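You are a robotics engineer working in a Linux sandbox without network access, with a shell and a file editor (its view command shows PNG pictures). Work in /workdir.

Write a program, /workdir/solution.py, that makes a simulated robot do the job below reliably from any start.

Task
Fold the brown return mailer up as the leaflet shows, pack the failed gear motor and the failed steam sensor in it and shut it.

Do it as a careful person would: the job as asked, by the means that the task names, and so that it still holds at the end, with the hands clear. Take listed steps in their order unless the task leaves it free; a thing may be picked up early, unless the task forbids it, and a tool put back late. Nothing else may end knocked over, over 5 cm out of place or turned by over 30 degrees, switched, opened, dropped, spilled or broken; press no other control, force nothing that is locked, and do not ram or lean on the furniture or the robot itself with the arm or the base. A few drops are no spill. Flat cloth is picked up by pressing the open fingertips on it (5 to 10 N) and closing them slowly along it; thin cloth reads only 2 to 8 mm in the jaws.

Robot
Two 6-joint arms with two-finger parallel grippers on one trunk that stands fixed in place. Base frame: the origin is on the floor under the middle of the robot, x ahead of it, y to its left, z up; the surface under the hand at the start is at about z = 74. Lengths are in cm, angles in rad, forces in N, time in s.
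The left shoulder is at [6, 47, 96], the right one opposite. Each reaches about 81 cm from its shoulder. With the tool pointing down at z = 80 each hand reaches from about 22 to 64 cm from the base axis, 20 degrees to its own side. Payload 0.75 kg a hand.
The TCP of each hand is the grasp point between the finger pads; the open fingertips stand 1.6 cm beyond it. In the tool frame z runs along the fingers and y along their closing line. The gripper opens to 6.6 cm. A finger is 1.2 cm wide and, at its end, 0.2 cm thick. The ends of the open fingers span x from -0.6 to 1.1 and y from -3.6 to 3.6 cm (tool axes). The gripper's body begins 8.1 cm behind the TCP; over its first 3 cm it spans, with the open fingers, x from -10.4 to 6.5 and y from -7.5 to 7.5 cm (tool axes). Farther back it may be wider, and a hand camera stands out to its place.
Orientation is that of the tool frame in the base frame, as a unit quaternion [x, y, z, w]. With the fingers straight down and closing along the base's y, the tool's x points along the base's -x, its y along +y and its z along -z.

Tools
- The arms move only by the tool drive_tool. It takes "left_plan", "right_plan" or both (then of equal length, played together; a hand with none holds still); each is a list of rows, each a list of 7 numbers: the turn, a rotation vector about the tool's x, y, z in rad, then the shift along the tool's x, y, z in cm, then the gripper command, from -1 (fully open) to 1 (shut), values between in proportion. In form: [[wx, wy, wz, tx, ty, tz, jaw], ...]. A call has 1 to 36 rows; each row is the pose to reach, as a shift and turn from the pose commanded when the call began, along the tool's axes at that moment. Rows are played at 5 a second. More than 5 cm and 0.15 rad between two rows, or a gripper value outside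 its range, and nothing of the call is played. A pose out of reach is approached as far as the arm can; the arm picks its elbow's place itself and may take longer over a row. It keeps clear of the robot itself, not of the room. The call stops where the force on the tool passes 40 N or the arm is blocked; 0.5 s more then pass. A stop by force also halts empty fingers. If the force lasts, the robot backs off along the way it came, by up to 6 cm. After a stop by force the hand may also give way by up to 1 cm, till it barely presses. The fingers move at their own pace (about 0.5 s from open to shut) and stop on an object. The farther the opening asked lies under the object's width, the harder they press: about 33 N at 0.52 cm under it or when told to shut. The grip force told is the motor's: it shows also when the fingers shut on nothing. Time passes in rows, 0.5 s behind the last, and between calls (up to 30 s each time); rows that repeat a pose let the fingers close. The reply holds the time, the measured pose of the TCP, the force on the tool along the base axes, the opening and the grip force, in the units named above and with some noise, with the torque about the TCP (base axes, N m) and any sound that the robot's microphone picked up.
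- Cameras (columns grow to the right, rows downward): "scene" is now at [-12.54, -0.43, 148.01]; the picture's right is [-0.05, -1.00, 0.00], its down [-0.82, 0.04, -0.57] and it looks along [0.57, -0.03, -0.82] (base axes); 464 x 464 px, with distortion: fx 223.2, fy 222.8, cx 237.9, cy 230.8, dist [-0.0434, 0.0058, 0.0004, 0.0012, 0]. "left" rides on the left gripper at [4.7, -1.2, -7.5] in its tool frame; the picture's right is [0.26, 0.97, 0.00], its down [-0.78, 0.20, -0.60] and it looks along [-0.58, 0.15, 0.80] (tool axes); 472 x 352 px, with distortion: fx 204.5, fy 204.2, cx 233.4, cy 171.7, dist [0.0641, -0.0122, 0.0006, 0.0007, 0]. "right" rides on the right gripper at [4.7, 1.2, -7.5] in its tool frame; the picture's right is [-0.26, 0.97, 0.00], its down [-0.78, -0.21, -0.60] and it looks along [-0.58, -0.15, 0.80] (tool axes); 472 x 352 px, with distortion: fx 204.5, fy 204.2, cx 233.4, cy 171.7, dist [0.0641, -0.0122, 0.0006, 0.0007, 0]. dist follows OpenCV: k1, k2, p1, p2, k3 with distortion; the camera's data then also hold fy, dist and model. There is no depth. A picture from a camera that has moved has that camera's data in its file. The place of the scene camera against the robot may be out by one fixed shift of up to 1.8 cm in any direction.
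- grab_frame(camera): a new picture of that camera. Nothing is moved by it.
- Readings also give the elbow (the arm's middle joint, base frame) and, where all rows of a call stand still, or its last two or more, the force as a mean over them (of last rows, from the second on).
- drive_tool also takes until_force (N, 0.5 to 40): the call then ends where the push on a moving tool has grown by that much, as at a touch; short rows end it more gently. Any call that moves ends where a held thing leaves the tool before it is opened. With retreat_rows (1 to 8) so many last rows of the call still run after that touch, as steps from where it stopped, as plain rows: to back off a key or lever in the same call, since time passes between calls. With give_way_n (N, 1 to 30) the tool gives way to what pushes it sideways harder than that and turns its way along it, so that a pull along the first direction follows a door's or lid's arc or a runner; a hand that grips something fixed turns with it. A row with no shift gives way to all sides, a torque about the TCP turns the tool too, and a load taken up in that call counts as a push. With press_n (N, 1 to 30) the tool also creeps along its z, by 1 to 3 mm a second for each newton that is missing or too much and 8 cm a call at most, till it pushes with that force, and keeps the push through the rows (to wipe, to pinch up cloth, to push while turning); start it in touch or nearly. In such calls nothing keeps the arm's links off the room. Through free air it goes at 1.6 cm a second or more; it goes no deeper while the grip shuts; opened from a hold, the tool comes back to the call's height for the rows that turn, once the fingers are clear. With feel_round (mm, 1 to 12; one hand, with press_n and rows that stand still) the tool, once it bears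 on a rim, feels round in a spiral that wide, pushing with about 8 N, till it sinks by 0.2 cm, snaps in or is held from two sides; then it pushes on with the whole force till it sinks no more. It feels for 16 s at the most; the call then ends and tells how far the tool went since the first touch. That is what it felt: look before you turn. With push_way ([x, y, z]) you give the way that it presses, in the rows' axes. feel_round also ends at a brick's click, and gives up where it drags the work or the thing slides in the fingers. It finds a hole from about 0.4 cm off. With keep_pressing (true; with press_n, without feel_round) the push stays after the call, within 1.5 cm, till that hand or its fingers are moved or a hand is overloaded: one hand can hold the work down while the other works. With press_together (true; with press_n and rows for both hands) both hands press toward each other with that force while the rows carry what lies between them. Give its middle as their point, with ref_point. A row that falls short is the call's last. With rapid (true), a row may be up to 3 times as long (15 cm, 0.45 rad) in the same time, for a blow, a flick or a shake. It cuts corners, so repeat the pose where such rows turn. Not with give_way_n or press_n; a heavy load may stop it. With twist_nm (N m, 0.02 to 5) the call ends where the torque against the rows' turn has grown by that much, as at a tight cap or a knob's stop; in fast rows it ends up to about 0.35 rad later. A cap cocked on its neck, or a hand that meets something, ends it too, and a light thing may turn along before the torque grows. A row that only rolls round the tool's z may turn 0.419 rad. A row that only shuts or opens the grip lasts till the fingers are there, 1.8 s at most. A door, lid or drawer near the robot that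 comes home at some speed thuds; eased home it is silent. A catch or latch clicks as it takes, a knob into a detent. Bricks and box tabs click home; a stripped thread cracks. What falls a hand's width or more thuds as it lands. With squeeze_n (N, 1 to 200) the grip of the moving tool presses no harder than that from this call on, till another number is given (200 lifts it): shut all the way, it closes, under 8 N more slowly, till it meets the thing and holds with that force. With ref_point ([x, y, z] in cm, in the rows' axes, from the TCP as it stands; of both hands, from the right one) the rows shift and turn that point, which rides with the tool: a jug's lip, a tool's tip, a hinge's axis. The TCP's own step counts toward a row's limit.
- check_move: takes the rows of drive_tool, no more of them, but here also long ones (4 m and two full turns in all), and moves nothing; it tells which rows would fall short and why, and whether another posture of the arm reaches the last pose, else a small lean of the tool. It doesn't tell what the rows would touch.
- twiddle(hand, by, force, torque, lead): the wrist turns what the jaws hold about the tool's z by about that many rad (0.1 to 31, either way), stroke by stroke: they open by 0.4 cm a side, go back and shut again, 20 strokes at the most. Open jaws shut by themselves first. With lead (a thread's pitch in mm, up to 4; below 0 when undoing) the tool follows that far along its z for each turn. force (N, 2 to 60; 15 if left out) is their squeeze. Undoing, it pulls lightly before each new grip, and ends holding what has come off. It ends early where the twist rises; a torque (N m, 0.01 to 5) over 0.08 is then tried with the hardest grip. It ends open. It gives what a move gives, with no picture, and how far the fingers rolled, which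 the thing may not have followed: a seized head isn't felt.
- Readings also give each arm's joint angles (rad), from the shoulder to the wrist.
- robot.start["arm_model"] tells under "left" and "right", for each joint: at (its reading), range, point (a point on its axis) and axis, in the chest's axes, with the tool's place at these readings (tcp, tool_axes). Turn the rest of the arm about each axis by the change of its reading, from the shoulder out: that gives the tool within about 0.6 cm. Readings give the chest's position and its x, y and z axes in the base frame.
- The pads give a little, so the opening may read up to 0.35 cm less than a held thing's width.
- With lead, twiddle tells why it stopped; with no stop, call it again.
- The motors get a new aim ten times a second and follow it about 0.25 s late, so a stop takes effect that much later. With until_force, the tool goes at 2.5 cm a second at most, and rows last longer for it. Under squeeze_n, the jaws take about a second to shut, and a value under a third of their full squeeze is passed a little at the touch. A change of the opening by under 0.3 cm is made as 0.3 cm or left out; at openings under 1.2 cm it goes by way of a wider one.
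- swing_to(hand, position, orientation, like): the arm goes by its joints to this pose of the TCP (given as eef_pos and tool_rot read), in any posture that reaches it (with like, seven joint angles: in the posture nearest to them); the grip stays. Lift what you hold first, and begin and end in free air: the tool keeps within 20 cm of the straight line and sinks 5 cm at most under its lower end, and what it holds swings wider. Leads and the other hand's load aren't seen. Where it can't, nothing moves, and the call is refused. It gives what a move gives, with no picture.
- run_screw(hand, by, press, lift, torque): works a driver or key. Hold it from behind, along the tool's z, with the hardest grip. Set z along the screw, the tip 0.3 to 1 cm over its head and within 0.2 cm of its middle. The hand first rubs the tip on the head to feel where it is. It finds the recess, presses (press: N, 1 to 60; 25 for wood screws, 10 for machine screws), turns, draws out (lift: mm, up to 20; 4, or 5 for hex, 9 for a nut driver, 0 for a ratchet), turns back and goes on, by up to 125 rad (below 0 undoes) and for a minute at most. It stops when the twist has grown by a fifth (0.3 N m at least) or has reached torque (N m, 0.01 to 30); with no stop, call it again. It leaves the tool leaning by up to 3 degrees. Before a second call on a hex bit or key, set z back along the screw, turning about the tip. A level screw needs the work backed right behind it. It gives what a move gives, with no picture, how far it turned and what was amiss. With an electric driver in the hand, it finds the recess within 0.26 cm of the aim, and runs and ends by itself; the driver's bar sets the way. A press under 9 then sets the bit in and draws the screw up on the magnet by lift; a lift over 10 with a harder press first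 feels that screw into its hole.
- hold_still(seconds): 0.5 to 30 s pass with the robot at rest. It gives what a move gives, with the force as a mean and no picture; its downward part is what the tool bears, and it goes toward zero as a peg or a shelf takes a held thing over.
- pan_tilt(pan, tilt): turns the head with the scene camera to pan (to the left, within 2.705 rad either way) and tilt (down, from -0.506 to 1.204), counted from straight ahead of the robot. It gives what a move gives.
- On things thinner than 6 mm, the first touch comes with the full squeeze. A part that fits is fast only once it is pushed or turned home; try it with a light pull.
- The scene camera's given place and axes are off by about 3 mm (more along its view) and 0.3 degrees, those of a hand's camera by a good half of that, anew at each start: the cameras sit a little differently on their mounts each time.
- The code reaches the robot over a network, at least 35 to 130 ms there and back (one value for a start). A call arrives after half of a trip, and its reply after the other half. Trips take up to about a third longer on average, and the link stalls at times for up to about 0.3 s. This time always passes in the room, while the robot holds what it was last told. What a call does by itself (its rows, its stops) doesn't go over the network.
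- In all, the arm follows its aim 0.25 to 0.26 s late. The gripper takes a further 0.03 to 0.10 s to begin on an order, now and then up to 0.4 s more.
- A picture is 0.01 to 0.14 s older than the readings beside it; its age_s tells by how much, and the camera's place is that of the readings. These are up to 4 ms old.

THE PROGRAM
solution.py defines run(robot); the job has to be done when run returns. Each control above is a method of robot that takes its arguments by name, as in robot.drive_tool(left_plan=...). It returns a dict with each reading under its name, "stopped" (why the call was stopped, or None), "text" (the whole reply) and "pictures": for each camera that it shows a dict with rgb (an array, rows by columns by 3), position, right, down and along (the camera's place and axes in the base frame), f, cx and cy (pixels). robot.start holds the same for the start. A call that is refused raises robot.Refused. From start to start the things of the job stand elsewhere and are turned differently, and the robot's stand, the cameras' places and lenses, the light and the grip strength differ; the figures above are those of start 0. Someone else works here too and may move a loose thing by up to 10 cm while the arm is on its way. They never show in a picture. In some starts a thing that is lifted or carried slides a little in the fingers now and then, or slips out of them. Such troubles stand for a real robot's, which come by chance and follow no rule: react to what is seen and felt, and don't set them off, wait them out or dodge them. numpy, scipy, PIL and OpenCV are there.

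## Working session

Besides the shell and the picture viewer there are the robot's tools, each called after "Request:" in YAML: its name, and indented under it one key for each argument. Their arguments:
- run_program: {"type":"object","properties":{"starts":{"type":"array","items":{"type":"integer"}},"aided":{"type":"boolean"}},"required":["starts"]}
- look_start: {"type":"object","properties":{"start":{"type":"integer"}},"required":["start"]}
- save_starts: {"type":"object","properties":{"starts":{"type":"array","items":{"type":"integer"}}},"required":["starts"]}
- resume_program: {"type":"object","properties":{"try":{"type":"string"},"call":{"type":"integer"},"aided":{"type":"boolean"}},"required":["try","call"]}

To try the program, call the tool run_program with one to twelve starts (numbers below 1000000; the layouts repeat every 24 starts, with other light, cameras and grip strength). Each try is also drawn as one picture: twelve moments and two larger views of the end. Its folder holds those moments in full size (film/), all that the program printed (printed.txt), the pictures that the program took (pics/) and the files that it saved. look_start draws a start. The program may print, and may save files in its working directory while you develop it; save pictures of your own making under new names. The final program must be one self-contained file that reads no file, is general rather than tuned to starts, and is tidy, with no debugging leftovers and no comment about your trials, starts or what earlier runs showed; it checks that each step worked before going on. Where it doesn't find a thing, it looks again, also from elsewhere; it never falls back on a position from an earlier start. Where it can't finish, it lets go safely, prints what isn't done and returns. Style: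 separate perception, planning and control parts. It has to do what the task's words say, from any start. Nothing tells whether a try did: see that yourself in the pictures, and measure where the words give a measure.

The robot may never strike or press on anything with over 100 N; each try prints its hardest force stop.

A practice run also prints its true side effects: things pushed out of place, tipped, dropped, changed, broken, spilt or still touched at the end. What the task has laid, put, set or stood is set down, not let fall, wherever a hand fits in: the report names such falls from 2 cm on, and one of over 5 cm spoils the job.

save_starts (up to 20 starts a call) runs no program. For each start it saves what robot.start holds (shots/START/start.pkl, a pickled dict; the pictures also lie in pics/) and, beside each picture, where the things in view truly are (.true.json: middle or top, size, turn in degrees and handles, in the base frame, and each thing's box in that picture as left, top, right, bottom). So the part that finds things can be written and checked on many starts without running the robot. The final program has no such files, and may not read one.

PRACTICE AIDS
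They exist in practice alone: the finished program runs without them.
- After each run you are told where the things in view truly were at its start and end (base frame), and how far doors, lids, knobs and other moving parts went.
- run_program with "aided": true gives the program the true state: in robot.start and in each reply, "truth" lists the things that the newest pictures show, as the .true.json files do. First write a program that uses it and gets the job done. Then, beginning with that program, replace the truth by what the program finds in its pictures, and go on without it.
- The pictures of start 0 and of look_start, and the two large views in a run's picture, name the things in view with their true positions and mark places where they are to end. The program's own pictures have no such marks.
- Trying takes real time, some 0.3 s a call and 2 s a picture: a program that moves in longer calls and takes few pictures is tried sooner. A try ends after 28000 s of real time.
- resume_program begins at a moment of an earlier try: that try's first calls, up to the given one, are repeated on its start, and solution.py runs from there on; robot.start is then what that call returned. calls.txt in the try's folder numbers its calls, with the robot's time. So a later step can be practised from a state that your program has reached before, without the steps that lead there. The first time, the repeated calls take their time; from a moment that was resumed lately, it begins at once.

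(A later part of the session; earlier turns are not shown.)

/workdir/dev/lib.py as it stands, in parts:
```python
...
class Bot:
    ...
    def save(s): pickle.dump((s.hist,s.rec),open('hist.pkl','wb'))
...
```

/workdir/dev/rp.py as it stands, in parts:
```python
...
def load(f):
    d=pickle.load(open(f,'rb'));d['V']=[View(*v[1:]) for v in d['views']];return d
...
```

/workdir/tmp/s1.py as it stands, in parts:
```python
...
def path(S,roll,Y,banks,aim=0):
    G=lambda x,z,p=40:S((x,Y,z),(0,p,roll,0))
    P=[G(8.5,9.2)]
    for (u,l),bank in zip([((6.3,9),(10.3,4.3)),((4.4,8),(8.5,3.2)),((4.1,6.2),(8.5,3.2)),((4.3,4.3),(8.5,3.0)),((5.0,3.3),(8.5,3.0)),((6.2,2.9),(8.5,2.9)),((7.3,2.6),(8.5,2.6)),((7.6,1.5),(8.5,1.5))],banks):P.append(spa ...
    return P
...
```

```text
truly, parts that move: brown return mailer right outer wall turns from 90 (shut) to 0 (open) degrees: -0 at the start, -0 to 90.5 on the way, 89.6 at the end; brown return mailer right back ear turns from 90 (shut) to 0 (open) degrees: 0 at the start, -24.4 to 172 on the way, 89.4 at the end; brown return mailer right wall top turns from 90 (shut) to 0 (open) degrees: -0 at the start, -0 to 90.5 on the way, 79.5 at the end; brown return mailer right inner wall turns from 90 (shut) to 0 (open) degrees: -0 at the start, -0 to 109.2 on the way, 99.7 at the end; brown return mailer right front ear turns from 90 (shut) to 0 (open) degrees: -0 at the start, -16.6 to 172 on the way, 89.4 at the end; brown return mailer back wall turns from 90 (shut) to 0 (open) degrees: -0 at the start, -0 to 139.8 on the way, 91.3 at the end; brown return mailer right lid wing turns from 90 (shut) to 0 (open) degrees: 0 at the start, 0 to 172 on the way, 103.3 at the end; brown return mailer front wall turns from 90 (shut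) to 0 (open) degrees: 0 at the start, 0 to 144 on the way, 89.1 at the end
The mailer is packed and shut.

start 77: the program ran to its end; ended at 594 s after 457 calls; force stops 0; side effects: none; picture: runs/100_start77/film.png
truly, at the start (base frame, cm): brown return mailer middle [39.4, -3.0, 74.1], turned -120.0 degrees; failed gear motor middle [36.5, 29.2, 74.9], turned 106.0 degrees; brown return mailer inside top [39.7, -3.1, 74.3], turned -120.0 degrees; failed steam sensor middle [39.0, -26.2, 74.9], turned 38.0 degrees; brown return mailer right inner wall middle [30.7, -18.3, 74.1], turned to -0.0 degrees (shut 90.0, open 0.0); brown return mailer right wall top middle [32.3, -15.6, 74.1], turned to -0.0 degrees (shut 90.0, open 0.0); brown return mailer right back ear middle [41.1, -15.5, 74.1], turned to 0.0 degrees (shut 90.0, open 0.0); brown return mailer right outer wall middle [33.9, -12.7, 74.1], turned to -0.0 degrees (shut 90.0, open 0.0); brown return mailer left front ear middle [37.7, 9.6, 74.1], turned to -0.0 degrees (shut 90.0, open 0.0); brown return mailer right lid wing middle [48.3, -18.7, 74.1], turned to 0.0 degrees (shut 90.0, open 0.0); brown return mailer right front ear middle [27.8, -8.0, 74.1], turned to -0.0 degrees (shut 90.0, open 0.0); brown return mailer front wall middle [32.6, 0.9, 74.1], turned to 0.0 degrees (shut 90.0, open 0.0); brown return mailer back wall middle [46.2, -6.8, 74.1], turned to -0.0 degrees (shut 90.0, open 0.0); brown return mailer left outer wall middle [44.9, 6.8, 74.1], turned to -0.0 degrees (shut 90.0, open 0.0); brown return mailer left wall top middle [46.5, 9.7, 74.1], turned to -0.0 degrees (shut 90.0, open 0.0); brown return mailer left inner wall middle [48.1, 12.4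, 74.1], turned to -0.0 degrees (shut 90.0, open 0.0)
truly, at the end (base frame, cm): brown return mailer left wall top middle [36.5, 8.5, 80.0], turned to 81.6 degrees (shut 90.0, open 0.0); brown return mailer right wall top middle [34.8, -7.4, 80.0], turned to 80.5 degrees (shut 90.0, open 0.0); brown return mailer left outer wall middle [36.6, 8.8, 77.1], turned to 89.6 degrees (shut 90.0, open 0.0); brown return mailer left inner wall middle [36.5, 8.1, 77.2], turned to 97.6 degrees (shut 90.0, open 0.0); brown return mailer right outer wall middle [34.8, -7.8, 77.1], turned to 89.6 degrees (shut 90.0, open 0.0); brown return mailer left lid wing middle [36.5, 7.4, 77.6], turned to 96.8 degrees (shut 90.0, open 0.0); brown return mailer right inner wall middle [34.9, -7.1, 77.2], turned to 98.7 degrees (shut 90.0, open 0.0); brown return mailer right lid wing middle [35.1, -6.2, 77.7], turned to 103.3 degrees (shut 90.0, open 0.0); brown return mailer lid middle [35.7, 0.5, 79.7], turned to 91.5 degrees (shut 90.0, open 0.0); brown return mailer back wall middle [40.5, 0.0, 77.1], turned to 91.3 degrees (shut 90.0, open 0.0); brown return mailer front wall middle [30.8, 1.1, 77.0], turned to 89.1 degrees (shut 90.0, open 0.0); leaflet middle [78.8, 11.9, 87.3], turned -97.0 degrees
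truly, parts that move: brown return mailer right inner wall turns from 90 (shut) to 0 (open) degrees: -0 at the start, -0 to 105.1 on the way, 98.7 at the end; brown return mailer right wall top turns from 90 (shut) to 0 (open) degrees: -0 at the start, -0 to 94.7 on the way, 80.5 at the end; brown return mailer right back ear turns from 90 (shut) to 0 (open) degrees: 0 at the start, -24.8 to 172 on the way, 89.4 at the end; brown return mailer right outer wall turns from 90 (shut) to 0 (open) degrees: -0 at the start, -0 to 90.4 on the way, 89.6 at the end; brown return mailer left front ear turns from 90 (shut) to 0 (open) degrees: -0 at the start, -17.3 to 172 on the way, 89.4 at the end; brown return mailer right lid wing turns from 90 (shut) to 0 (open) degrees: 0 at the start, 0 to 172 on the way, 103.3 at the end; brown return mailer right front ear turns from 90 (shut) to 0 (open) degrees: -0 at the start, -17.3 to 172 on the way, 89.4 at the end; brown return mailer front wall turns from 90 (shut) to 0 (open) degrees: 0 at the start, 0 to 144.3 on the way, 89.1 at the end
Could not move the steam sensor out of the way: the steam sensor is no longer where it was.
Could not pack the gear motor: stopped in row 5 (left hand): the held thing left the tool; the commanded pose is now the measured one.
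The mailer is packed and shut.

start 78: the program ran to its end; ended at 576 s after 423 calls; force stops 0; side effects: none; picture: runs/100_start78/film.png
truly, at the start (base frame, cm): brown return mailer middle [35.3, 1.1, 74.1], turned -74.0 degrees; failed gear motor middle [51.0, 27.5, 74.9], turned 116.0 degrees; brown return mailer inside top [35.7, 1.2, 74.3], turned -74.0 degrees; failed steam sensor middle [44.0, -25.7, 74.9], turned -152.0 degrees; brown return mailer right inner wall middle [40.3, -15.8, 74.1], turned to -0.0 degrees (shut 90.0, open 0.0); brown return mailer right wall top middle [39.4, -12.8, 74.1], turned to -0.0 degrees (shut 90.0, open 0.0); brown return mailer right outer wall middle [38.5, -9.7, 74.1], turned to -0.0 degrees (shut 90.0, open 0.0); brown return mailer right front ear middle [30.8, -10.7, 74.1], turned to -0.0 degrees (shut 90.0, open 0.0); brown return mailer left outer wall middle [32.2, 11.9, 74.1], turned to -0.0 degrees (shut 90.0, open 0.0); brown return mailer left wall top middle [31.3, 15.0, 74.1], turned to -0.0 degrees (shut 90.0, open 0.0); brown return mailer left inner wall middle [30.4, 18.1, 74.1], turned to -0.0 degrees (shut 90.0, open 0.0); brown return mailer right back ear middle [45.5, -6.4, 74.1], turned to 0.0 degrees (shut 90.0, open 0.0); brown return mailer left back ear middle [39.9, 13.0, 74.1], turned to 0.0 degrees (shut 90.0, open 0.0); brown return mailer left front ear middle [25.2, 8.7, 74.1], turned to -0.0 degrees (shut 90.0, open 0.0); brown return mailer back wall middle [42.8, 3.3, 74.1], turned to -0.0 degrees (shut 90.0, open 0.0); brown return mailer front wall middle [27.9, -1.0, 74.1], turned to 0.0 degrees (shut 90.0, open 0.0)
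truly, at the end (base frame, cm): brown return mailer left wall top middle [36.7, 9.3, 80.0], turned to 80.9 degrees (shut 90.0, open 0.0); brown return mailer right wall top middle [36.7, -6.8, 80.0], turned to 78.6 degrees (shut 90.0, open 0.0); brown return mailer left outer wall middle [36.7, 9.6, 77.1], turned to 89.6 degrees (shut 90.0, open 0.0); brown return mailer right outer wall middle [36.7, -7.1, 77.1], turned to 89.6 degrees (shut 90.0, open 0.0); brown return mailer left inner wall middle [36.7, 8.9, 77.2], turned to 98.3 degrees (shut 90.0, open 0.0); brown return mailer left lid wing middle [36.9, 8.2, 77.6], turned to 96.6 degrees (shut 90.0, open 0.0); brown return mailer right inner wall middle [36.7, -6.4, 77.3], turned to 100.6 degrees (shut 90.0, open 0.0); brown return mailer right lid wing middle [36.9, -5.5, 77.7], turned to 103.3 degrees (shut 90.0, open 0.0); brown return mailer lid middle [36.8, 1.3, 79.7], turned to 91.5 degrees (shut 90.0, open 0.0); brown return mailer back wall middle [41.6, 1.3, 77.1], turned to 91.3 degrees (shut 90.0, open 0.0); brown return mailer front wall middle [31.8, 1.2, 77.0], turned to 89.1 degrees (shut 90.0, open 0.0)
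truly, parts that move: brown return mailer right inner wall turns from 90 (shut) to 0 (open) degrees: -0 at the start, -0 to 111.1 on the way, 100.6 at the end; brown return mailer right wall top turns from 90 (shut) to 0 (open) degrees: -0 at the start, -0 to 86.8 on the way, 78.6 at the end; brown return mailer right outer wall turns from 90 (shut) to 0 (open) degrees: -0 at the start, -0 to 90.5 on the way, 89.6 at the end; brown return mailer right front ear turns from 90 (shut) to 0 (open) degrees: -0 at the start, -18 to 172 on the way, 89.4 at the end; brown return mailer left outer wall turns from 90 (shut) to 0 (open) degrees: -0 at the start, -0 to 90.4 on the way, 89.6 at the end; brown return mailer left wall top turns from 90 (shut) to 0 (open) degrees: -0 at the start, -0 to 99.2 on the way, 80.9 at the end; brown return mailer left inner wall turns from 90 (shut) to 0 (open) degrees: -0 at the start, -0 to 109.5 on the way, 98.3 at the end; brown return mailer right back ear turns from 90 (shut) to 0 (open) degrees: 0 at the start, -11.8 to 172 on the way, 89.4 at the end
The mailer is packed and shut.

start 79: the program ran to its end; ended at 599 s after 427 calls; force stops 0; side effects: none; picture: runs/100_start79/film.png
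truly, at the start (base frame, cm): brown return mailer middle [36.1, -1.0, 74.1], turned -122.0 degrees; failed gear motor middle [38.6, 28.4, 74.9], turned -137.0 degrees; brown return mailer inside top [36.4, -1.2, 74.3], turned -122.0 degrees; failed steam sensor middle [52.6, -24.5, 74.9], turned 63.0 degrees; brown return mailer left front ear middle [35.0, 11.6, 74.1], turned to -0.0 degrees (shut 90.0, open 0.0); brown return mailer front wall middle [29.5, 3.1, 74.1], turned to 0.0 degrees (shut 90.0, open 0.0); brown return mailer left outer wall middle [42.1, 8.5, 74.1], turned to -0.0 degrees (shut 90.0, open 0.0); brown return mailer left wall top middle [43.8, 11.3, 74.1], turned to -0.0 degrees (shut 90.0, open 0.0); brown return mailer left inner wall middle [45.5, 13.9, 74.1], turned to -0.0 degrees (shut 90.0, open 0.0); brown return mailer right outer wall middle [30.1, -10.5, 74.1], turned to -0.0 degrees (shut 90.0, open 0.0); brown return mailer right wall top middle [28.3, -13.3, 74.1], turned to -0.0 degrees (shut 90.0, open 0.0); brown return mailer right back ear middle [37.1, -13.6, 74.1], turned to 0.0 degrees (shut 90.0, open 0.0); brown return mailer right inner wall middle [26.7, -15.9, 74.1], turned to -0.0 degrees (shut 90.0, open 0.0); brown return mailer left back ear middle [47.9, 3.5, 74.1], turned to 0.0 degrees (shut 90.0, open 0.0); brown return mailer right front ear middle [24.2, -5.5, 74.1], turned to -0.0 degrees (shut 90.0, open 0.0); brown return mailer right lid wing middle [44.2, -17.1, 74.1], turned to 0.0 degrees (shut 90.0, open 0.0)
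truly, at the end (base frame, cm): brown return mailer left wall top middle [36.3, 8.7, 80.0], turned to 85.6 degrees (shut 90.0, open 0.0); brown return mailer right wall top middle [35.4, -7.3, 80.0], turned to 81.2 degrees (shut 90.0, open 0.0); brown return mailer right outer wall middle [35.3, -7.6, 77.1], turned to 89.6 degrees (shut 90.0, open 0.0); brown return mailer left outer wall middle [36.4, 9.1, 77.1], turned to 89.5 degrees (shut 90.0, open 0.0); brown return mailer right inner wall middle [35.4, -6.9, 77.2], turned to 98.0 degrees (shut 90.0, open 0.0); brown return mailer left inner wall middle [36.3, 8.4, 77.2], turned to 93.7 degrees (shut 90.0, open 0.0); brown return mailer left lid wing middle [36.4, 7.7, 77.6], turned to 96.2 degrees (shut 90.0, open 0.0); brown return mailer right lid wing middle [35.6, -6.0, 77.7], turned to 103.3 degrees (shut 90.0, open 0.0); brown return mailer lid middle [35.9, 0.7, 79.7], turned to 91.5 degrees (shut 90.0, open 0.0); brown return mailer front wall middle [30.9, 1.0, 77.0], turned to 89.1 degrees (shut 90.0, open 0.0); brown return mailer back wall middle [40.7, 0.5, 77.1], turned to 91.3 degrees (shut 90.0, open 0.0); leaflet middle [74.1, 8.0, 87.3], turned -94.0 degrees
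truly, parts that move: brown return mailer left front ear turns from 90 (shut) to 0 (open) degrees: -0 at the start, -19.2 to 172 on the way, 89.4 at the end; brown return mailer front wall turns from 90 (shut) to 0 (open) degrees: 0 at the start, 0 to 145 on the way, 89.1 at the end; brown return mailer left outer wall turns from 90 (shut) to 0 (open) degrees: -0 at the start, -0 to 90.5 on the way, 89.5 at the end; brown return mailer left wall top turns from 90 (shut) to 0 (open) degrees: -0 at the start, -0 to 99.6 on the way, 85.6 at the end; brown return mailer left inner wall turns from 90 (shut) to 0 (open) degrees: -0 at the start, -0 to 109.3 on the way, 93.7 at the end; brown return mailer right outer wall turns from 90 (shut) to 0 (open) degrees: -0 at the start, -0 to 90.5 on the way, 89.6 at the end; brown return mailer right wall top turns from 90 (shut) to 0 (open) degrees: -0 at the start, -0 to 90.9 on the way, 81.2 at the end; brown return mailer right back ear turns from 90 (shut) to 0 (open) degrees: 0 at the start, -25.3 to 172 on the way, 89.4 at the end
The mailer is packed and shut.

start 80: the program ran to its end; ended at 581 s after 421 calls; force stops 0; side effects: none; picture: runs/100_start80/film.png
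truly, at the start (base frame, cm): brown return mailer middle [38.1, -0.3, 74.1], turned -117.0 degrees; failed gear motor middle [45.2, 25.7, 74.9], turned -54.0 degrees; brown return mailer inside top [38.4, -0.5, 74.3], turned -117.0 degrees; failed steam sensor middle [30.3, -29.9, 74.9], turned -142.0 degrees; brown return mailer left front ear middle [35.9, 12.2, 74.1], turned to -0.0 degrees (shut 90.0, open 0.0); brown return mailer right back ear middle [40.3, -12.8, 74.1], turned to 0.0 degrees (shut 90.0, open 0.0); brown return mailer right inner wall middle [30.0, -16.0, 74.1], turned to -0.0 degrees (shut 90.0, open 0.0); brown return mailer right wall top middle [31.4, -13.2, 74.1], turned to -0.0 degrees (shut 90.0, open 0.0); brown return mailer front wall middle [31.2, 3.3, 74.1], turned to -0.0 degrees (shut 90.0, open 0.0); brown return mailer right outer wall middle [32.9, -10.3, 74.1], turned to -0.0 degrees (shut 90.0, open 0.0); brown return mailer left outer wall middle [43.2, 9.7, 74.1], turned to 0.0 degrees (shut 90.0, open 0.0); brown return mailer right lid wing middle [47.6, -15.6, 74.1], turned to 0.0 degrees (shut 90.0, open 0.0); brown return mailer left wall top middle [44.7, 12.6, 74.1], turned to 0.0 degrees (shut 90.0, open 0.0); brown return mailer left inner wall middle [46.2, 15.4, 74.1], turned to 0.0 degrees (shut 90.0, open 0.0); brown return mailer right front ear middle [26.7, -5.8, 74.1], turned to -0.0 degrees (shut 90.0, open 0.0); brown return mailer back wall middle [45.0, -3.9, 74.1], turned to -0.0 degrees (shut 90.0, open 0.0)
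truly, at the end (base frame, cm): brown return mailer right wall top middle [36.8, -8.0, 80.0], turned to 81.9 degrees (shut 90.0, open 0.0); brown return mailer left wall top middle [36.9, 8.0, 80.0], turned to 84.3 degrees (shut 90.0, open 0.0); brown return mailer right outer wall middle [36.8, -8.4, 77.1], turned to 89.6 degrees (shut 90.0, open 0.0); brown return mailer left outer wall middle [36.9, 8.3, 77.1], turned to 89.5 degrees (shut 90.0, open 0.0); brown return mailer right inner wall middle [36.8, -7.7, 77.2], turned to 97.3 degrees (shut 90.0, open 0.0); brown return mailer left inner wall middle [36.9, 7.6, 77.2], turned to 94.9 degrees (shut 90.0, open 0.0); brown return mailer left lid wing middle [37.0, 6.9, 77.6], turned to 96.7 degrees (shut 90.0, open 0.0); brown return mailer right lid wing middle [37.0, -6.7, 77.7], turned to 103.3 degrees (shut 90.0, open 0.0); brown return mailer lid middle [36.9, 0.0, 79.7], turned to 91.5 degrees (shut 90.0, open 0.0); brown return mailer back wall middle [41.7, 0.0, 77.1], turned to 91.3 degrees (shut 90.0, open 0.0); brown return mailer front wall middle [31.9, 0.0, 77.0], turned to 89.1 degrees (shut 90.0, open 0.0); leaflet middle [72.4, 2.4, 87.3], turned -90.0 degrees
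truly, parts that move: brown return mailer left front ear turns from 90 (shut) to 0 (open) degrees: -0 at the start, -18.8 to 172 on the way, 89.4 at the end; brown return mailer right back ear turns from 90 (shut) to 0 (open) degrees: 0 at the start, -23.7 to 172 on the way, 89.4 at the end; brown return mailer right inner wall turns from 90 (shut) to 0 (open) degrees: -0 at the start, -0 to 102 on the way, 97.3 at the end; brown return mailer right wall top turns from 90 (shut) to 0 (open) degrees: -0 at the start, -0 to 92.8 on the way, 81.9 at the end; brown return mailer front wall turns from 90 (shut) to 0 (open) degrees: -0 at the start, -0 to 144.8 on the way, 89.1 at the end; brown return mailer right outer wall turns from 90 (shut) to 0 (open) degrees: -0 at the start, -0 to 90.4 on the way, 89.6 at the end; brown return mailer left outer wall turns from 90 (shut) to 0 (open) degrees: 0 at the start, 0 to 90.4 on the way, 89.5 at the end; brown return mailer right lid wing turns from 90 (shut) to 0 (open) degrees: 0 at the start, 0 to 172 on the way, 103.3 at the end
The mailer is packed and shut.

start 81: the program ran to its end; ended at 571 s after 428 calls; force stops 0; side effects: none; picture: runs/100_start81/film.png
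truly, at the start (base frame, cm): brown return mailer middle [35.2, -12.4, 74.1], turned -105.0 degrees; failed gear motor middle [34.2, 28.9, 74.9], turned 94.0 degrees; brown return mailer inside top [35.6, -12.5, 74.3], turned -105.0 degrees; failed steam sensor middle [41.9, -31.8, 74.9], turned 62.0 degrees; brown return mailer right lid wing middle [47.7, -25.3, 74.1], turned to 0.0 degrees (shut 90.0, open 0.0); brown return mailer left inner wall middle [39.7, 4.7, 74.1], turned to -0.0 degrees (shut 90.0, open 0.0); brown return mailer left wall top middle [38.9, 1.6, 74.1], turned to -0.0 degrees (shut 90.0, open 0.0); brown return mailer right back ear middle [40.0, -24.1, 74.1], turned to 0.0 degrees (shut 90.0, open 0.0); brown return mailer left outer wall middle [38.1, -1.5, 74.1], turned to -0.0 degrees (shut 90.0, open 0.0); brown return mailer left front ear middle [30.4, -0.6, 74.1], turned to -0.0 degrees (shut 90.0, open 0.0); brown return mailer lid middle [50.1, -16.4, 74.1], turned to -0.0 degrees (shut 90.0, open 0.0); brown return mailer left back ear middle [45.2, -4.6, 74.1], turned to 0.0 degrees (shut 90.0, open 0.0); brown return mailer right wall top middle [31.4, -26.4, 74.1], turned to -0.0 degrees (shut 90.0, open 0.0); brown return mailer right outer wall middle [32.3, -23.2, 74.1], turned to -0.0 degrees (shut 90.0, open 0.0); brown return mailer back wall middle [42.7, -14.4, 74.1], turned to -0.0 degrees (shut 90.0, open 0.0); brown return mailer right inner wall middle [30.6, -29.4, 74.1], turned to -0.0 degrees (shut 90.0, open 0.0)
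truly, at the end (base frame, cm): brown return mailer right wall top middle [37.2, -7.9, 80.0], turned to 80.3 degrees (shut 90.0, open 0.0); brown return mailer left wall top middle [38.2, 8.1, 80.0], turned to 81.3 degrees (shut 90.0, open 0.0); brown return mailer right outer wall middle [37.2, -8.3, 77.1], turned to 89.6 degrees (shut 90.0, open 0.0); brown return mailer left outer wall middle [38.2, 8.4, 77.1], turned to 89.6 degrees (shut 90.0, open 0.0); brown return mailer right inner wall middle [37.2, -7.5, 77.2], turned to 98.9 degrees (shut 90.0, open 0.0); brown return mailer left inner wall middle [38.1, 7.7, 77.2], turned to 97.9 degrees (shut 90.0, open 0.0); brown return mailer left lid wing middle [38.2, 7.0, 77.6], turned to 97.9 degrees (shut 90.0, open 0.0); brown return mailer right lid wing middle [37.4, -6.6, 77.7], turned to 103.3 degrees (shut 90.0, open 0.0); brown return mailer lid middle [37.7, 0.1, 79.7], turned to 91.5 degrees (shut 90.0, open 0.0); brown return mailer back wall middle [42.5, -0.2, 77.1], turned to 91.3 degrees (shut 90.0, open 0.0); brown return mailer front wall middle [32.7, 0.4, 77.0], turned to 89.1 degrees (shut 90.0, open 0.0); leaflet middle [73.9, 6.0, 87.3], turned -99.0 degrees
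truly, parts that move: brown return mailer right lid wing turns from 90 (shut) to 0 (open) degrees: 0 at the start, 0 to 172 on the way, 103.3 at the end; brown return mailer left inner wall turns from 90 (shut) to 0 (open) degrees: -0 at the start, -0 to 102 on the way, 97.9 at the end; brown return mailer left wall top turns from 90 (shut) to 0 (open) degrees: -0 at the start, -0 to 99.6 on the way, 81.3 at the end; brown return mailer right back ear turns from 90 (shut) to 0 (open) degrees: 0 at the start, -24.8 to 172 on the way, 89.4 at the end; brown return mailer left outer wall turns from 90 (shut) to 0 (open) degrees: -0 at the start, -0 to 90.4 on the way, 89.6 at the end; brown return mailer left front ear turns from 90 (shut) to 0 (open) degrees: -0 at the start, -17.4 to 172 on the way, 89.4 at the end; brown return mailer lid turns from 90 (shut) to 0 (open) degrees: -0 at the start, -10 to 91.5 on the way, 91.5 at the end; brown return mailer left back ear turns from 90 (shut) to 0 (open) degrees: 0 at the start, -9.5 to 172 on the way, 89.4 at the end
Could not pack the gear motor: the gear motor is no longer where it was.
The mailer is packed and shut.

start 82: the program ran to its end; ended at 591 s after 425 calls; force stops 0; side effects: none; picture: runs/100_start82/film.png
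truly, at the start (base frame, cm): brown return mailer middle [37.6, -3.4, 74.1], turned -117.0 degrees; failed gear motor middle [35.5, 32.6, 74.9], turned 79.0 degrees; brown return mailer inside top [38.0, -3.6, 74.3], turned -117.0 degrees; failed steam sensor middle [33.8, -35.2, 74.9], turned 80.0 degrees; brown return mailer left front ear middle [35.5, 9.1, 74.1], turned to -0.0 degrees (shut 90.0, open 0.0); brown return mailer left outer wall middle [42.8, 6.6, 74.1], turned to -0.0 degrees (shut 90.0, open 0.0); brown return mailer front wall middle [30.7, 0.2, 74.1], turned to 0.0 degrees (shut 90.0, open 0.0); brown return mailer left wall top middle [44.3, 9.5, 74.1], turned to -0.0 degrees (shut 90.0, open 0.0); brown return mailer left inner wall middle [45.7, 12.3, 74.1], turned to -0.0 degrees (shut 90.0, open 0.0); brown return mailer left back ear middle [49.1, 2.1, 74.1], turned to 0.0 degrees (shut 90.0, open 0.0); brown return mailer right outer wall middle [32.5, -13.4, 74.1], turned to -0.0 degrees (shut 90.0, open 0.0); brown return mailer right wall top middle [31.0, -16.3, 74.1], turned to -0.0 degrees (shut 90.0, open 0.0); brown return mailer back wall middle [44.6, -7.0, 74.1], turned to -0.0 degrees (shut 90.0, open 0.0); brown return mailer right front ear middle [26.2, -8.9, 74.1], turned to -0.0 degrees (shut 90.0, open 0.0); brown return mailer right inner wall middle [29.5, -19.1, 74.1], turned to -0.0 degrees (shut 90.0, open 0.0); brown return mailer right back ear middle [39.8, -15.9, 74.1], turned to 0.0 degrees (shut 90.0, open 0.0)
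truly, at the end (base frame, cm): brown return mailer left wall top middle [37.1, 9.4, 80.0], turned to 83.3 degrees (shut 90.0, open 0.0); brown return mailer right wall top middle [36.5, -6.6, 80.0], turned to 80.4 degrees (shut 90.0, open 0.0); brown return mailer left outer wall middle [37.1, 9.7, 77.1], turned to 89.6 degrees (shut 90.0, open 0.0); brown return mailer right outer wall middle [36.5, -7.0, 77.1], turned to 89.6 degrees (shut 90.0, open 0.0); brown return mailer left inner wall middle [37.1, 9.0, 77.2], turned to 95.9 degrees (shut 90.0, open 0.0); brown return mailer left lid wing middle [37.2, 8.3, 77.6], turned to 96.3 degrees (shut 90.0, open 0.0); brown return mailer right inner wall middle [36.5, -6.3, 77.2], turned to 98.8 degrees (shut 90.0, open 0.0); brown return mailer right lid wing middle [36.7, -5.3, 77.7], turned to 103.3 degrees (shut 90.0, open 0.0); brown return mailer lid middle [36.8, 1.4, 79.7], turned to 91.5 degrees (shut 90.0, open 0.0); brown return mailer front wall middle [31.9, 1.6, 77.0], turned to 89.1 degrees (shut 90.0, open 0.0); brown return mailer back wall middle [41.6, 1.2, 77.1], turned to 91.3 degrees (shut 90.0, open 0.0); leaflet middle [73.4, -4.9, 87.3], turned -83.0 degrees
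truly, parts that move: brown return mailer left front ear turns from 90 (shut) to 0 (open) degrees: -0 at the start, -14.3 to 172 on the way, 89.4 at the end; brown return mailer left outer wall turns from 90 (shut) to 0 (open) degrees: -0 at the start, -0 to 90.4 on the way, 89.6 at the end; brown return mailer front wall turns from 90 (shut) to 0 (open) degrees: 0 at the start, 0 to 143.3 on the way, 89.1 at the end; brown return mailer left wall top turns from 90 (shut) to 0 (open) degrees: -0 at the start, -0 to 99.6 on the way, 83.3 at the end; brown return mailer left inner wall turns from 90 (shut) to 0 (open) degrees: -0 at the start, -0 to 108.9 on the way, 95.9 at the end; brown return mailer left back ear turns from 90 (shut) to 0 (open) degrees: 0 at the start, -9.6 to 172 on the way, 89.4 at the end; brown return mailer right outer wall turns from 90 (shut) to 0 (open) degrees: -0 at the start, -0 to 90.4 on the way, 89.6 at the end; brown return mailer right wall top turns from 90 (shut) to 0 (open) degrees: -0 at the start, -0 to 95.1 on the way, 80.4 at the end
The mailer is packed and shut.

start 83: the program ran to its end; ended at 562 s after 423 calls; force stops 0; side effects: none; picture: runs/100_start83/film.png
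truly, at the start (base frame, cm): brown return mailer middle [34.9, -4.1, 74.1], turned -118.0 degrees; failed gear motor middle [35.2, 28.3, 74.9], turned 176.0 degrees; brown return mailer inside top [35.2, -4.3, 74.3], turned -118.0 degrees; failed steam sensor middle [38.8, -34.0, 74.9], turned -171.0 degrees; brown return mailer left inner wall middle [43.1, 11.5, 74.1], turned to -0.0 degrees (shut 90.0, open 0.0); brown return mailer left wall top middle [41.7, 8.7, 74.1], turned to -0.0 degrees (shut 90.0, open 0.0); brown return mailer left front ear middle [32.9, 8.5, 74.1], turned to -0.0 degrees (shut 90.0, open 0.0); brown return mailer left outer wall middle [40.1, 5.9, 74.1], turned to -0.0 degrees (shut 90.0, open 0.0); brown return mailer left back ear middle [46.4, 1.3, 74.1], turned to 0.0 degrees (shut 90.0, open 0.0); brown return mailer front wall middle [28.0, -0.4, 74.1], turned to 0.0 degrees (shut 90.0, open 0.0); brown return mailer right outer wall middle [29.6, -14.0, 74.1], turned to -0.0 degrees (shut 90.0, open 0.0); brown return mailer left lid wing middle [52.9, -3.1, 74.1], turned to 0.0 degrees (shut 90.0, open 0.0); brown return mailer right wall top middle [28.1, -16.9, 74.1], turned to -0.0 degrees (shut 90.0, open 0.0); brown return mailer back wall middle [41.8, -7.7, 74.1], turned to -0.0 degrees (shut 90.0, open 0.0); brown return mailer right back ear middle [36.9, -16.6, 74.1], turned to 0.0 degrees (shut 90.0, open 0.0); brown return mailer right inner wall middle [26.6, -19.6, 74.1], turned to -0.0 degrees (shut 90.0, open 0.0)
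truly, at the end (base frame, cm): brown return mailer right wall top middle [36.1, -7.4, 80.0], turned to 81.6 degrees (shut 90.0, open 0.0); brown return mailer left wall top middle [36.1, 8.7, 80.0], turned to 80.3 degrees (shut 90.0, open 0.0); brown return mailer right outer wall middle [36.1, -7.7, 77.1], turned to 89.6 degrees (shut 90.0, open 0.0); brown return mailer right inner wall middle [36.1, -7.0, 77.2], turned to 97.6 degrees (shut 90.0, open 0.0); brown return mailer left outer wall middle [36.1, 9.0, 77.1], turned to 89.6 degrees (shut 90.0, open 0.0); brown return mailer right lid wing middle [36.2, -6.1, 77.7], turned to 103.3 degrees (shut 90.0, open 0.0); brown return mailer left inner wall middle [36.1, 8.3, 77.2], turned to 98.9 degrees (shut 90.0, open 0.0); brown return mailer left lid wing middle [36.2, 7.6, 77.6], turned to 96.6 degrees (shut 90.0, open 0.0); brown return mailer lid middle [36.1, 0.6, 79.7], turned to 91.5 degrees (shut 90.0, open 0.0); brown return mailer back wall middle [40.9, 0.6, 77.1], turned to 91.3 degrees (shut 90.0, open 0.0); brown return mailer front wall middle [31.1, 0.6, 77.0], turned to 89.1 degrees (shut 90.0, open 0.0); leaflet middle [74.2, -9.9, 87.3], turned -85.0 degrees
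truly, parts that move: brown return mailer left inner wall turns from 90 (shut) to 0 (open) degrees: -0 at the start, -0 to 109.2 on the way, 98.9 at the end; brown return mailer left wall top turns from 90 (shut) to 0 (open) degrees: -0 at the start, -0.1 to 99.2 on the way, 80.3 at the end; brown return mailer left front ear turns from 90 (shut) to 0 (open) degrees: -0 at the start, -15.4 to 172 on the way, 89.4 at the end; brown return mailer left outer wall turns from 90 (shut) to 0 (open) degrees: -0 at the start, -0 to 90.4 on the way, 89.6 at the end; brown return mailer left back ear turns from 90 (shut) to 0 (open) degrees: 0 at the start, -7.7 to 172 on the way, 89.4 at the end; brown return mailer front wall turns from 90 (shut) to 0 (open) degrees: 0 at the start, 0 to 143.8 on the way, 89.1 at the end; brown return mailer right outer wall turns from 90 (shut) to 0 (open) degrees: -0 at the start, -0 to 90.4 on the way, 89.6 at the end; brown return mailer left lid wing turns from 90 (shut) to 0 (open) degrees: 0 at the start, 0 to 172 on the way, 96.6 at the end
The mailer is packed and shut.

start 84: the program ran to its end; ended at 590 s after 422 calls; force stops 1, the hardest at 40 N; side effects: none; picture: runs/100_start84/film.png
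truly, at the start (base frame, cm): brown return mailer middle [35.2, -0.9, 74.1], turned -121.0 degrees; failed gear motor middle [46.3, 26.9, 74.9], turned 51.0 degrees; brown return mailer inside top [35.6, -1.1, 74.3], turned -121.0 degrees; failed steam sensor middle [51.3, -25.1, 74.9], turned 54.0 degrees; brown return mailer right back ear middle [36.6, -13.5, 74.1], turned to 0.0 degrees (shut 90.0, open 0.0); brown return mailer right lid wing middle [43.8, -16.8, 74.1], turned to 0.0 degrees (shut 90.0, open 0.0); brown return mailer right wall top middle [27.8, -13.3, 74.1], turned to -0.0 degrees (shut 90.0, open 0.0); brown return mailer right inner wall middle [26.2, -16.0, 74.1], turned to -0.0 degrees (shut 90.0, open 0.0); brown return mailer right outer wall middle [29.5, -10.6, 74.1], turned to -0.0 degrees (shut 90.0, open 0.0); brown return mailer back wall middle [42.0, -4.9, 74.1], turned to -0.0 degrees (shut 90.0, open 0.0); brown return mailer lid middle [48.5, -8.8, 74.1], turned to -0.0 degrees (shut 90.0, open 0.0); brown return mailer left front ear middle [33.8, 11.7, 74.1], turned to -0.0 degrees (shut 90.0, open 0.0); brown return mailer tuck flap middle [54.8, -12.5, 74.1], turned to -0.0 degrees (shut 90.0, open 0.0); brown return mailer left outer wall middle [41.0, 8.8, 74.1], turned to -0.0 degrees (shut 90.0, open 0.0); brown return mailer left wall top middle [42.6, 11.6, 74.1], turned to -0.0 degrees (shut 90.0, open 0.0); brown return mailer right front ear middle [23.5, -5.7, 74.1], turned to -0.0 degrees (shut 90.0, open 0.0)
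truly, at the end (base frame, cm): brown return mailer left wall top middle [36.9, 8.7, 80.0], turned to 81.6 degrees (shut 90.0, open 0.0); brown return mailer right wall top middle [36.4, -7.4, 80.0], turned to 78.1 degrees (shut 90.0, open 0.0); brown return mailer left outer wall middle [36.9, 9.0, 77.1], turned to 89.6 degrees (shut 90.0, open 0.0); brown return mailer right outer wall middle [36.4, -7.7, 77.1], turned to 89.6 degrees (shut 90.0, open 0.0); brown return mailer left inner wall middle [36.9, 8.3, 77.2], turned to 97.6 degrees (shut 90.0, open 0.0); brown return mailer right inner wall middle [36.4, -7.0, 77.3], turned to 101.1 degrees (shut 90.0, open 0.0); brown return mailer left lid wing middle [37.0, 7.6, 77.6], turned to 96.1 degrees (shut 90.0, open 0.0); brown return mailer lid middle [36.7, 0.7, 79.7], turned to 91.5 degrees (shut 90.0, open 0.0); brown return mailer front wall middle [31.7, 0.8, 77.0], turned to 89.1 degrees (shut 90.0, open 0.0); brown return mailer back wall middle [41.5, 0.5, 77.1], turned to 91.3 degrees (shut 90.0, open 0.0); leaflet middle [72.4, 2.4, 87.3], turned -89.0 degrees
truly, parts that move: brown return mailer right back ear turns from 90 (shut) to 0 (open) degrees: 0 at the start, -24.9 to 172 on the way, 89.4 at the end; brown return mailer right lid wing turns from 90 (shut) to 0 (open) degrees: 0 at the start, 0 to 172 on the way, 103.3 at the end; brown return mailer right wall top turns from 90 (shut) to 0 (open) degrees: -0 at the start, -0 to 90.4 on the way, 78.1 at the end; brown return mailer right inner wall turns from 90 (shut) to 0 (open) degrees: -0 at the start, -0 to 109.8 on the way, 101.1 at the end; brown return mailer right outer wall turns from 90 (shut) to 0 (open) degrees: -0 at the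 start, -0 to 90.4 on the way, 89.6 at the end; brown return mailer back wall turns from 90 (shut) to 0 (open) degrees: -0 at the start, -0 to 139.9 on the way, 91.3 at the end; brown return mailer lid turns from 90 (shut) to 0 (open) degrees: -0 at the start, -9.9 to 91.5 on the way, 91.5 at the end; brown return mailer left front ear turns from 90 (shut) to 0 (open) degrees: -0 at the start, -19.5 to 172 on the way, 89.4 at the end
The mailer is packed and shut.

start 85: the program ran to its end; ended at 579 s after 426 calls; force stops 0; side effects: none; picture: runs/100_start85/film.png
truly, at the start (base frame, cm): brown return mailer middle [35.2, 7.8, 74.1], turned -61.0 degrees; failed gear motor middle [40.0, 37.0, 74.9], turned -169.0 degrees; brown return mailer inside top [35.5, 8.0, 74.3], turned -61.0 degrees; failed steam sensor middle [54.2, -21.8, 74.9], turned 145.0 degrees; brown return mailer right front ear middle [33.5, -4.8, 74.1], turned to -0.0 degrees (shut 90.0, open 0.0); brown return mailer right outer wall middle [40.7, -2.0, 74.1], turned to -0.0 degrees (shut 90.0, open 0.0); brown return mailer right wall top middle [42.3, -4.8, 74.1], turned to -0.0 degrees (shut 90.0, open 0.0); brown return mailer right inner wall middle [43.8, -7.6, 74.1], turned to -0.0 degrees (shut 90.0, open 0.0); brown return mailer front wall middle [28.4, 4.0, 74.1], turned to 0.0 degrees (shut 90.0, open 0.0); brown return mailer right back ear middle [46.8, 2.7, 74.1], turned to 0.0 degrees (shut 90.0, open 0.0); brown return mailer left back ear middle [36.9, 20.4, 74.1], turned to 0.0 degrees (shut 90.0, open 0.0); brown return mailer left outer wall middle [29.6, 17.6, 74.1], turned to -0.0 degrees (shut 90.0, open 0.0); brown return mailer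 left wall top middle [28.0, 20.4, 74.1], turned to -0.0 degrees (shut 90.0, open 0.0); brown return mailer left lid wing middle [44.1, 23.5, 74.1], turned to 0.0 degrees (shut 90.0, open 0.0); brown return mailer left inner wall middle [26.5, 23.2, 74.1], turned to -0.0 degrees (shut 90.0, open 0.0); brown return mailer back wall middle [42.0, 11.6, 74.1], turned to -0.0 degrees (shut 90.0, open 0.0)
truly, at the end (base frame, cm): brown return mailer left wall top middle [36.4, 8.9, 80.0], turned to 80.5 degrees (shut 90.0, open 0.0); brown return mailer right wall top middle [35.8, -7.1, 80.0], turned to 79.1 degrees (shut 90.0, open 0.0); brown return mailer right outer wall middle [35.8, -7.4, 77.1], turned to 89.6 degrees (shut 90.0, open 0.0); brown return mailer left outer wall middle [36.4, 9.3, 77.1], turned to 89.6 degrees (shut 90.0, open 0.0); brown return mailer right inner wall middle [35.8, -6.7, 77.3], turned to 100.0 degrees (shut 90.0, open 0.0); brown return mailer left inner wall middle [36.4, 8.6, 77.2], turned to 98.7 degrees (shut 90.0, open 0.0); brown return mailer left lid wing middle [36.5, 7.9, 77.6], turned to 96.7 degrees (shut 90.0, open 0.0); brown return mailer right lid wing middle [36.0, -5.8, 77.7], turned to 103.3 degrees (shut 90.0, open 0.0); brown return mailer lid middle [36.1, 0.9, 79.7], turned to 91.5 degrees (shut 90.0, open 0.0); brown return mailer front wall middle [31.2, 1.1, 77.0], turned to 89.1 degrees (shut 90.0, open 0.0); brown return mailer back wall middle [40.9, 0.8, 77.1], turned to 91.3 degrees (shut 90.0, open 0.0); leaflet middle [71.0, 7.1, 87.3], turned -90.0 degrees
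truly, parts that move: brown return mailer right front ear turns from 90 (shut) to 0 (open) degrees: -0 at the start, -16.9 to 172 on the way, 89.4 at the end; brown return mailer right outer wall turns from 90 (shut) to 0 (open) degrees: -0 at the start, -0 to 90.5 on the way, 89.6 at the end; brown return mailer right wall top turns from 90 (shut) to 0 (open) degrees: -0 at the start, -0 to 91.3 on the way, 79.1 at the end; brown return mailer right inner wall turns from 90 (shut) to 0 (open) degrees: -0 at the start, -0 to 109.7 on the way, 100 at the end; brown return mailer front wall turns from 90 (shut) to 0 (open) degrees: 0 at the start, 0 to 144.1 on the way, 89.1 at the end; brown return mailer right back ear turns from 90 (shut) to 0 (open) degrees: 0 at the start, -9.8 to 172 on the way, 89.4 at the end; brown return mailer left back ear turns from 90 (shut) to 0 (open) degrees: 0 at the start, -24.6 to 172 on the way, 89.4 at the end; brown return mailer left outer wall turns from 90 (shut) to 0 (open) degrees: -0 at the start, -0 to 90.5 on the way, 89.6 at the end
Could not move the steam sensor out of the way: the steam sensor is no longer where it was.
The mailer is packed and shut.
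```

View /workdir/runs/100_start77/film.png

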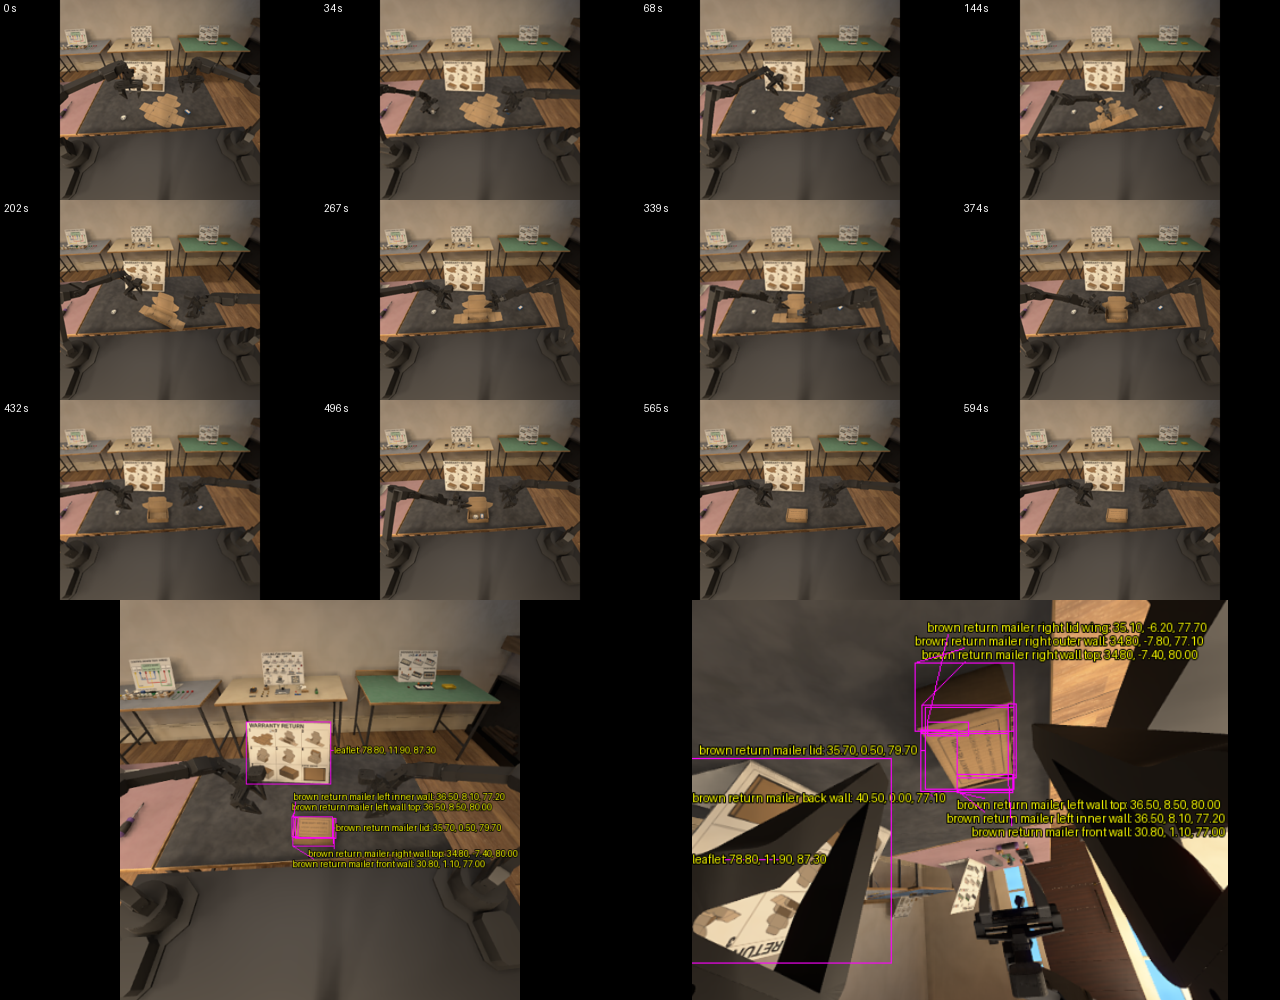

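```bash
cd /workdir; ls runs/100_start77 runs/100_start77/film; ls runs/100_start77/pics | tail -20; grep -n -i "stopped\|force" runs/100_start84/calls.txt | head; cat dev/lg
```

```text
runs/100_start77:
calls.txt
film
film.png
pics
printed.txt
solution.py

runs/100_start77/film:
00_0s.png
01_34s.png
02_68s.png
03_144s.png
04_202s.png
05_267s.png
06_339s.png
07_374s.png
08_432s.png
09_496s.png
10_565s.png
11_594s.png
467_right.json
467_right.png
469_scene.json
469_scene.png
470_left.json
470_left.png
471_right.json
471_right.png
479_scene.json
479_scene.png
480_left.json
480_left.png
481_right.json
481_right.png
483_scene.json
483_scene.png
484_left.json
484_left.png
485_right.json
485_right.png
#!/bin/bash
# lg RUN [grep pattern]
for d in $(ls -d /workdir/runs/$1 /workdir/runs/$1_start* 2>/dev/null); do echo "--- $d"; grep -E "${2:-.}" $d/log.txt | cut -c1-${W:-220}; done
```

```bash
cd /workdir && cat > dev/endcheck.py <<'E'
import sys,glob,json,re,os
import numpy as np
from PIL import Image,ImageDraw
runs=sorted(glob.glob('/workdir/runs/%s_start*'%sys.argv[1]),key=lambda s:int(s.split('start')[-1]))
def crop(png,pt,half):
    j=json.load(open(png[:-4]+'.json'))
    d=np.array(pt)-np.array(j['position'])
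    z=d@np.array(j['along']); u=j['cx']+j['f']*(d@np.array(j['right']))/z; v=j['cy']+j['f']*(d@np.array(j['down']))/z
    return Image.open(png).convert('RGB').crop((int(u-half),int(v-half),int(u+half),int(v+half))).resize((200,200),Image.LANCZOS)
W=6
im=Image.new('RGB',(200*W,600*((len(runs)+W-1)//W)))
for i,r in enumerate(runs):
    calls=[l for l in open(r+'/calls.txt')]
    scenes=sorted(glob.glob(r+'/pics/*_scene.png'),key=lambda s:int(os.path.basename(s).split('_')[0]))
    rights=sorted(glob.glob(r+'/pics/*_right.png'),key=lambda s:int(os.path.basename(s).split('_')[0]))
    x,y=200*(i%W),600*(i//W)
    im.paste(crop(scenes[-int(sys.argv[2])],(37,0,77),36),(x,y))
    im.paste(crop(scenes[-1],(37,0,77),36),(x,y+200))
    im.paste(crop(rights[-1],(37,0,77),130),(x,y+400))
    ImageDraw.Draw(im).text((x+3,y+3),os.path.basename(r),fill='yellow')
im.save('/workdir/tmp/endcheck.png')
E
python dev/endcheck.py 100 9
```

```text
(no output)
```

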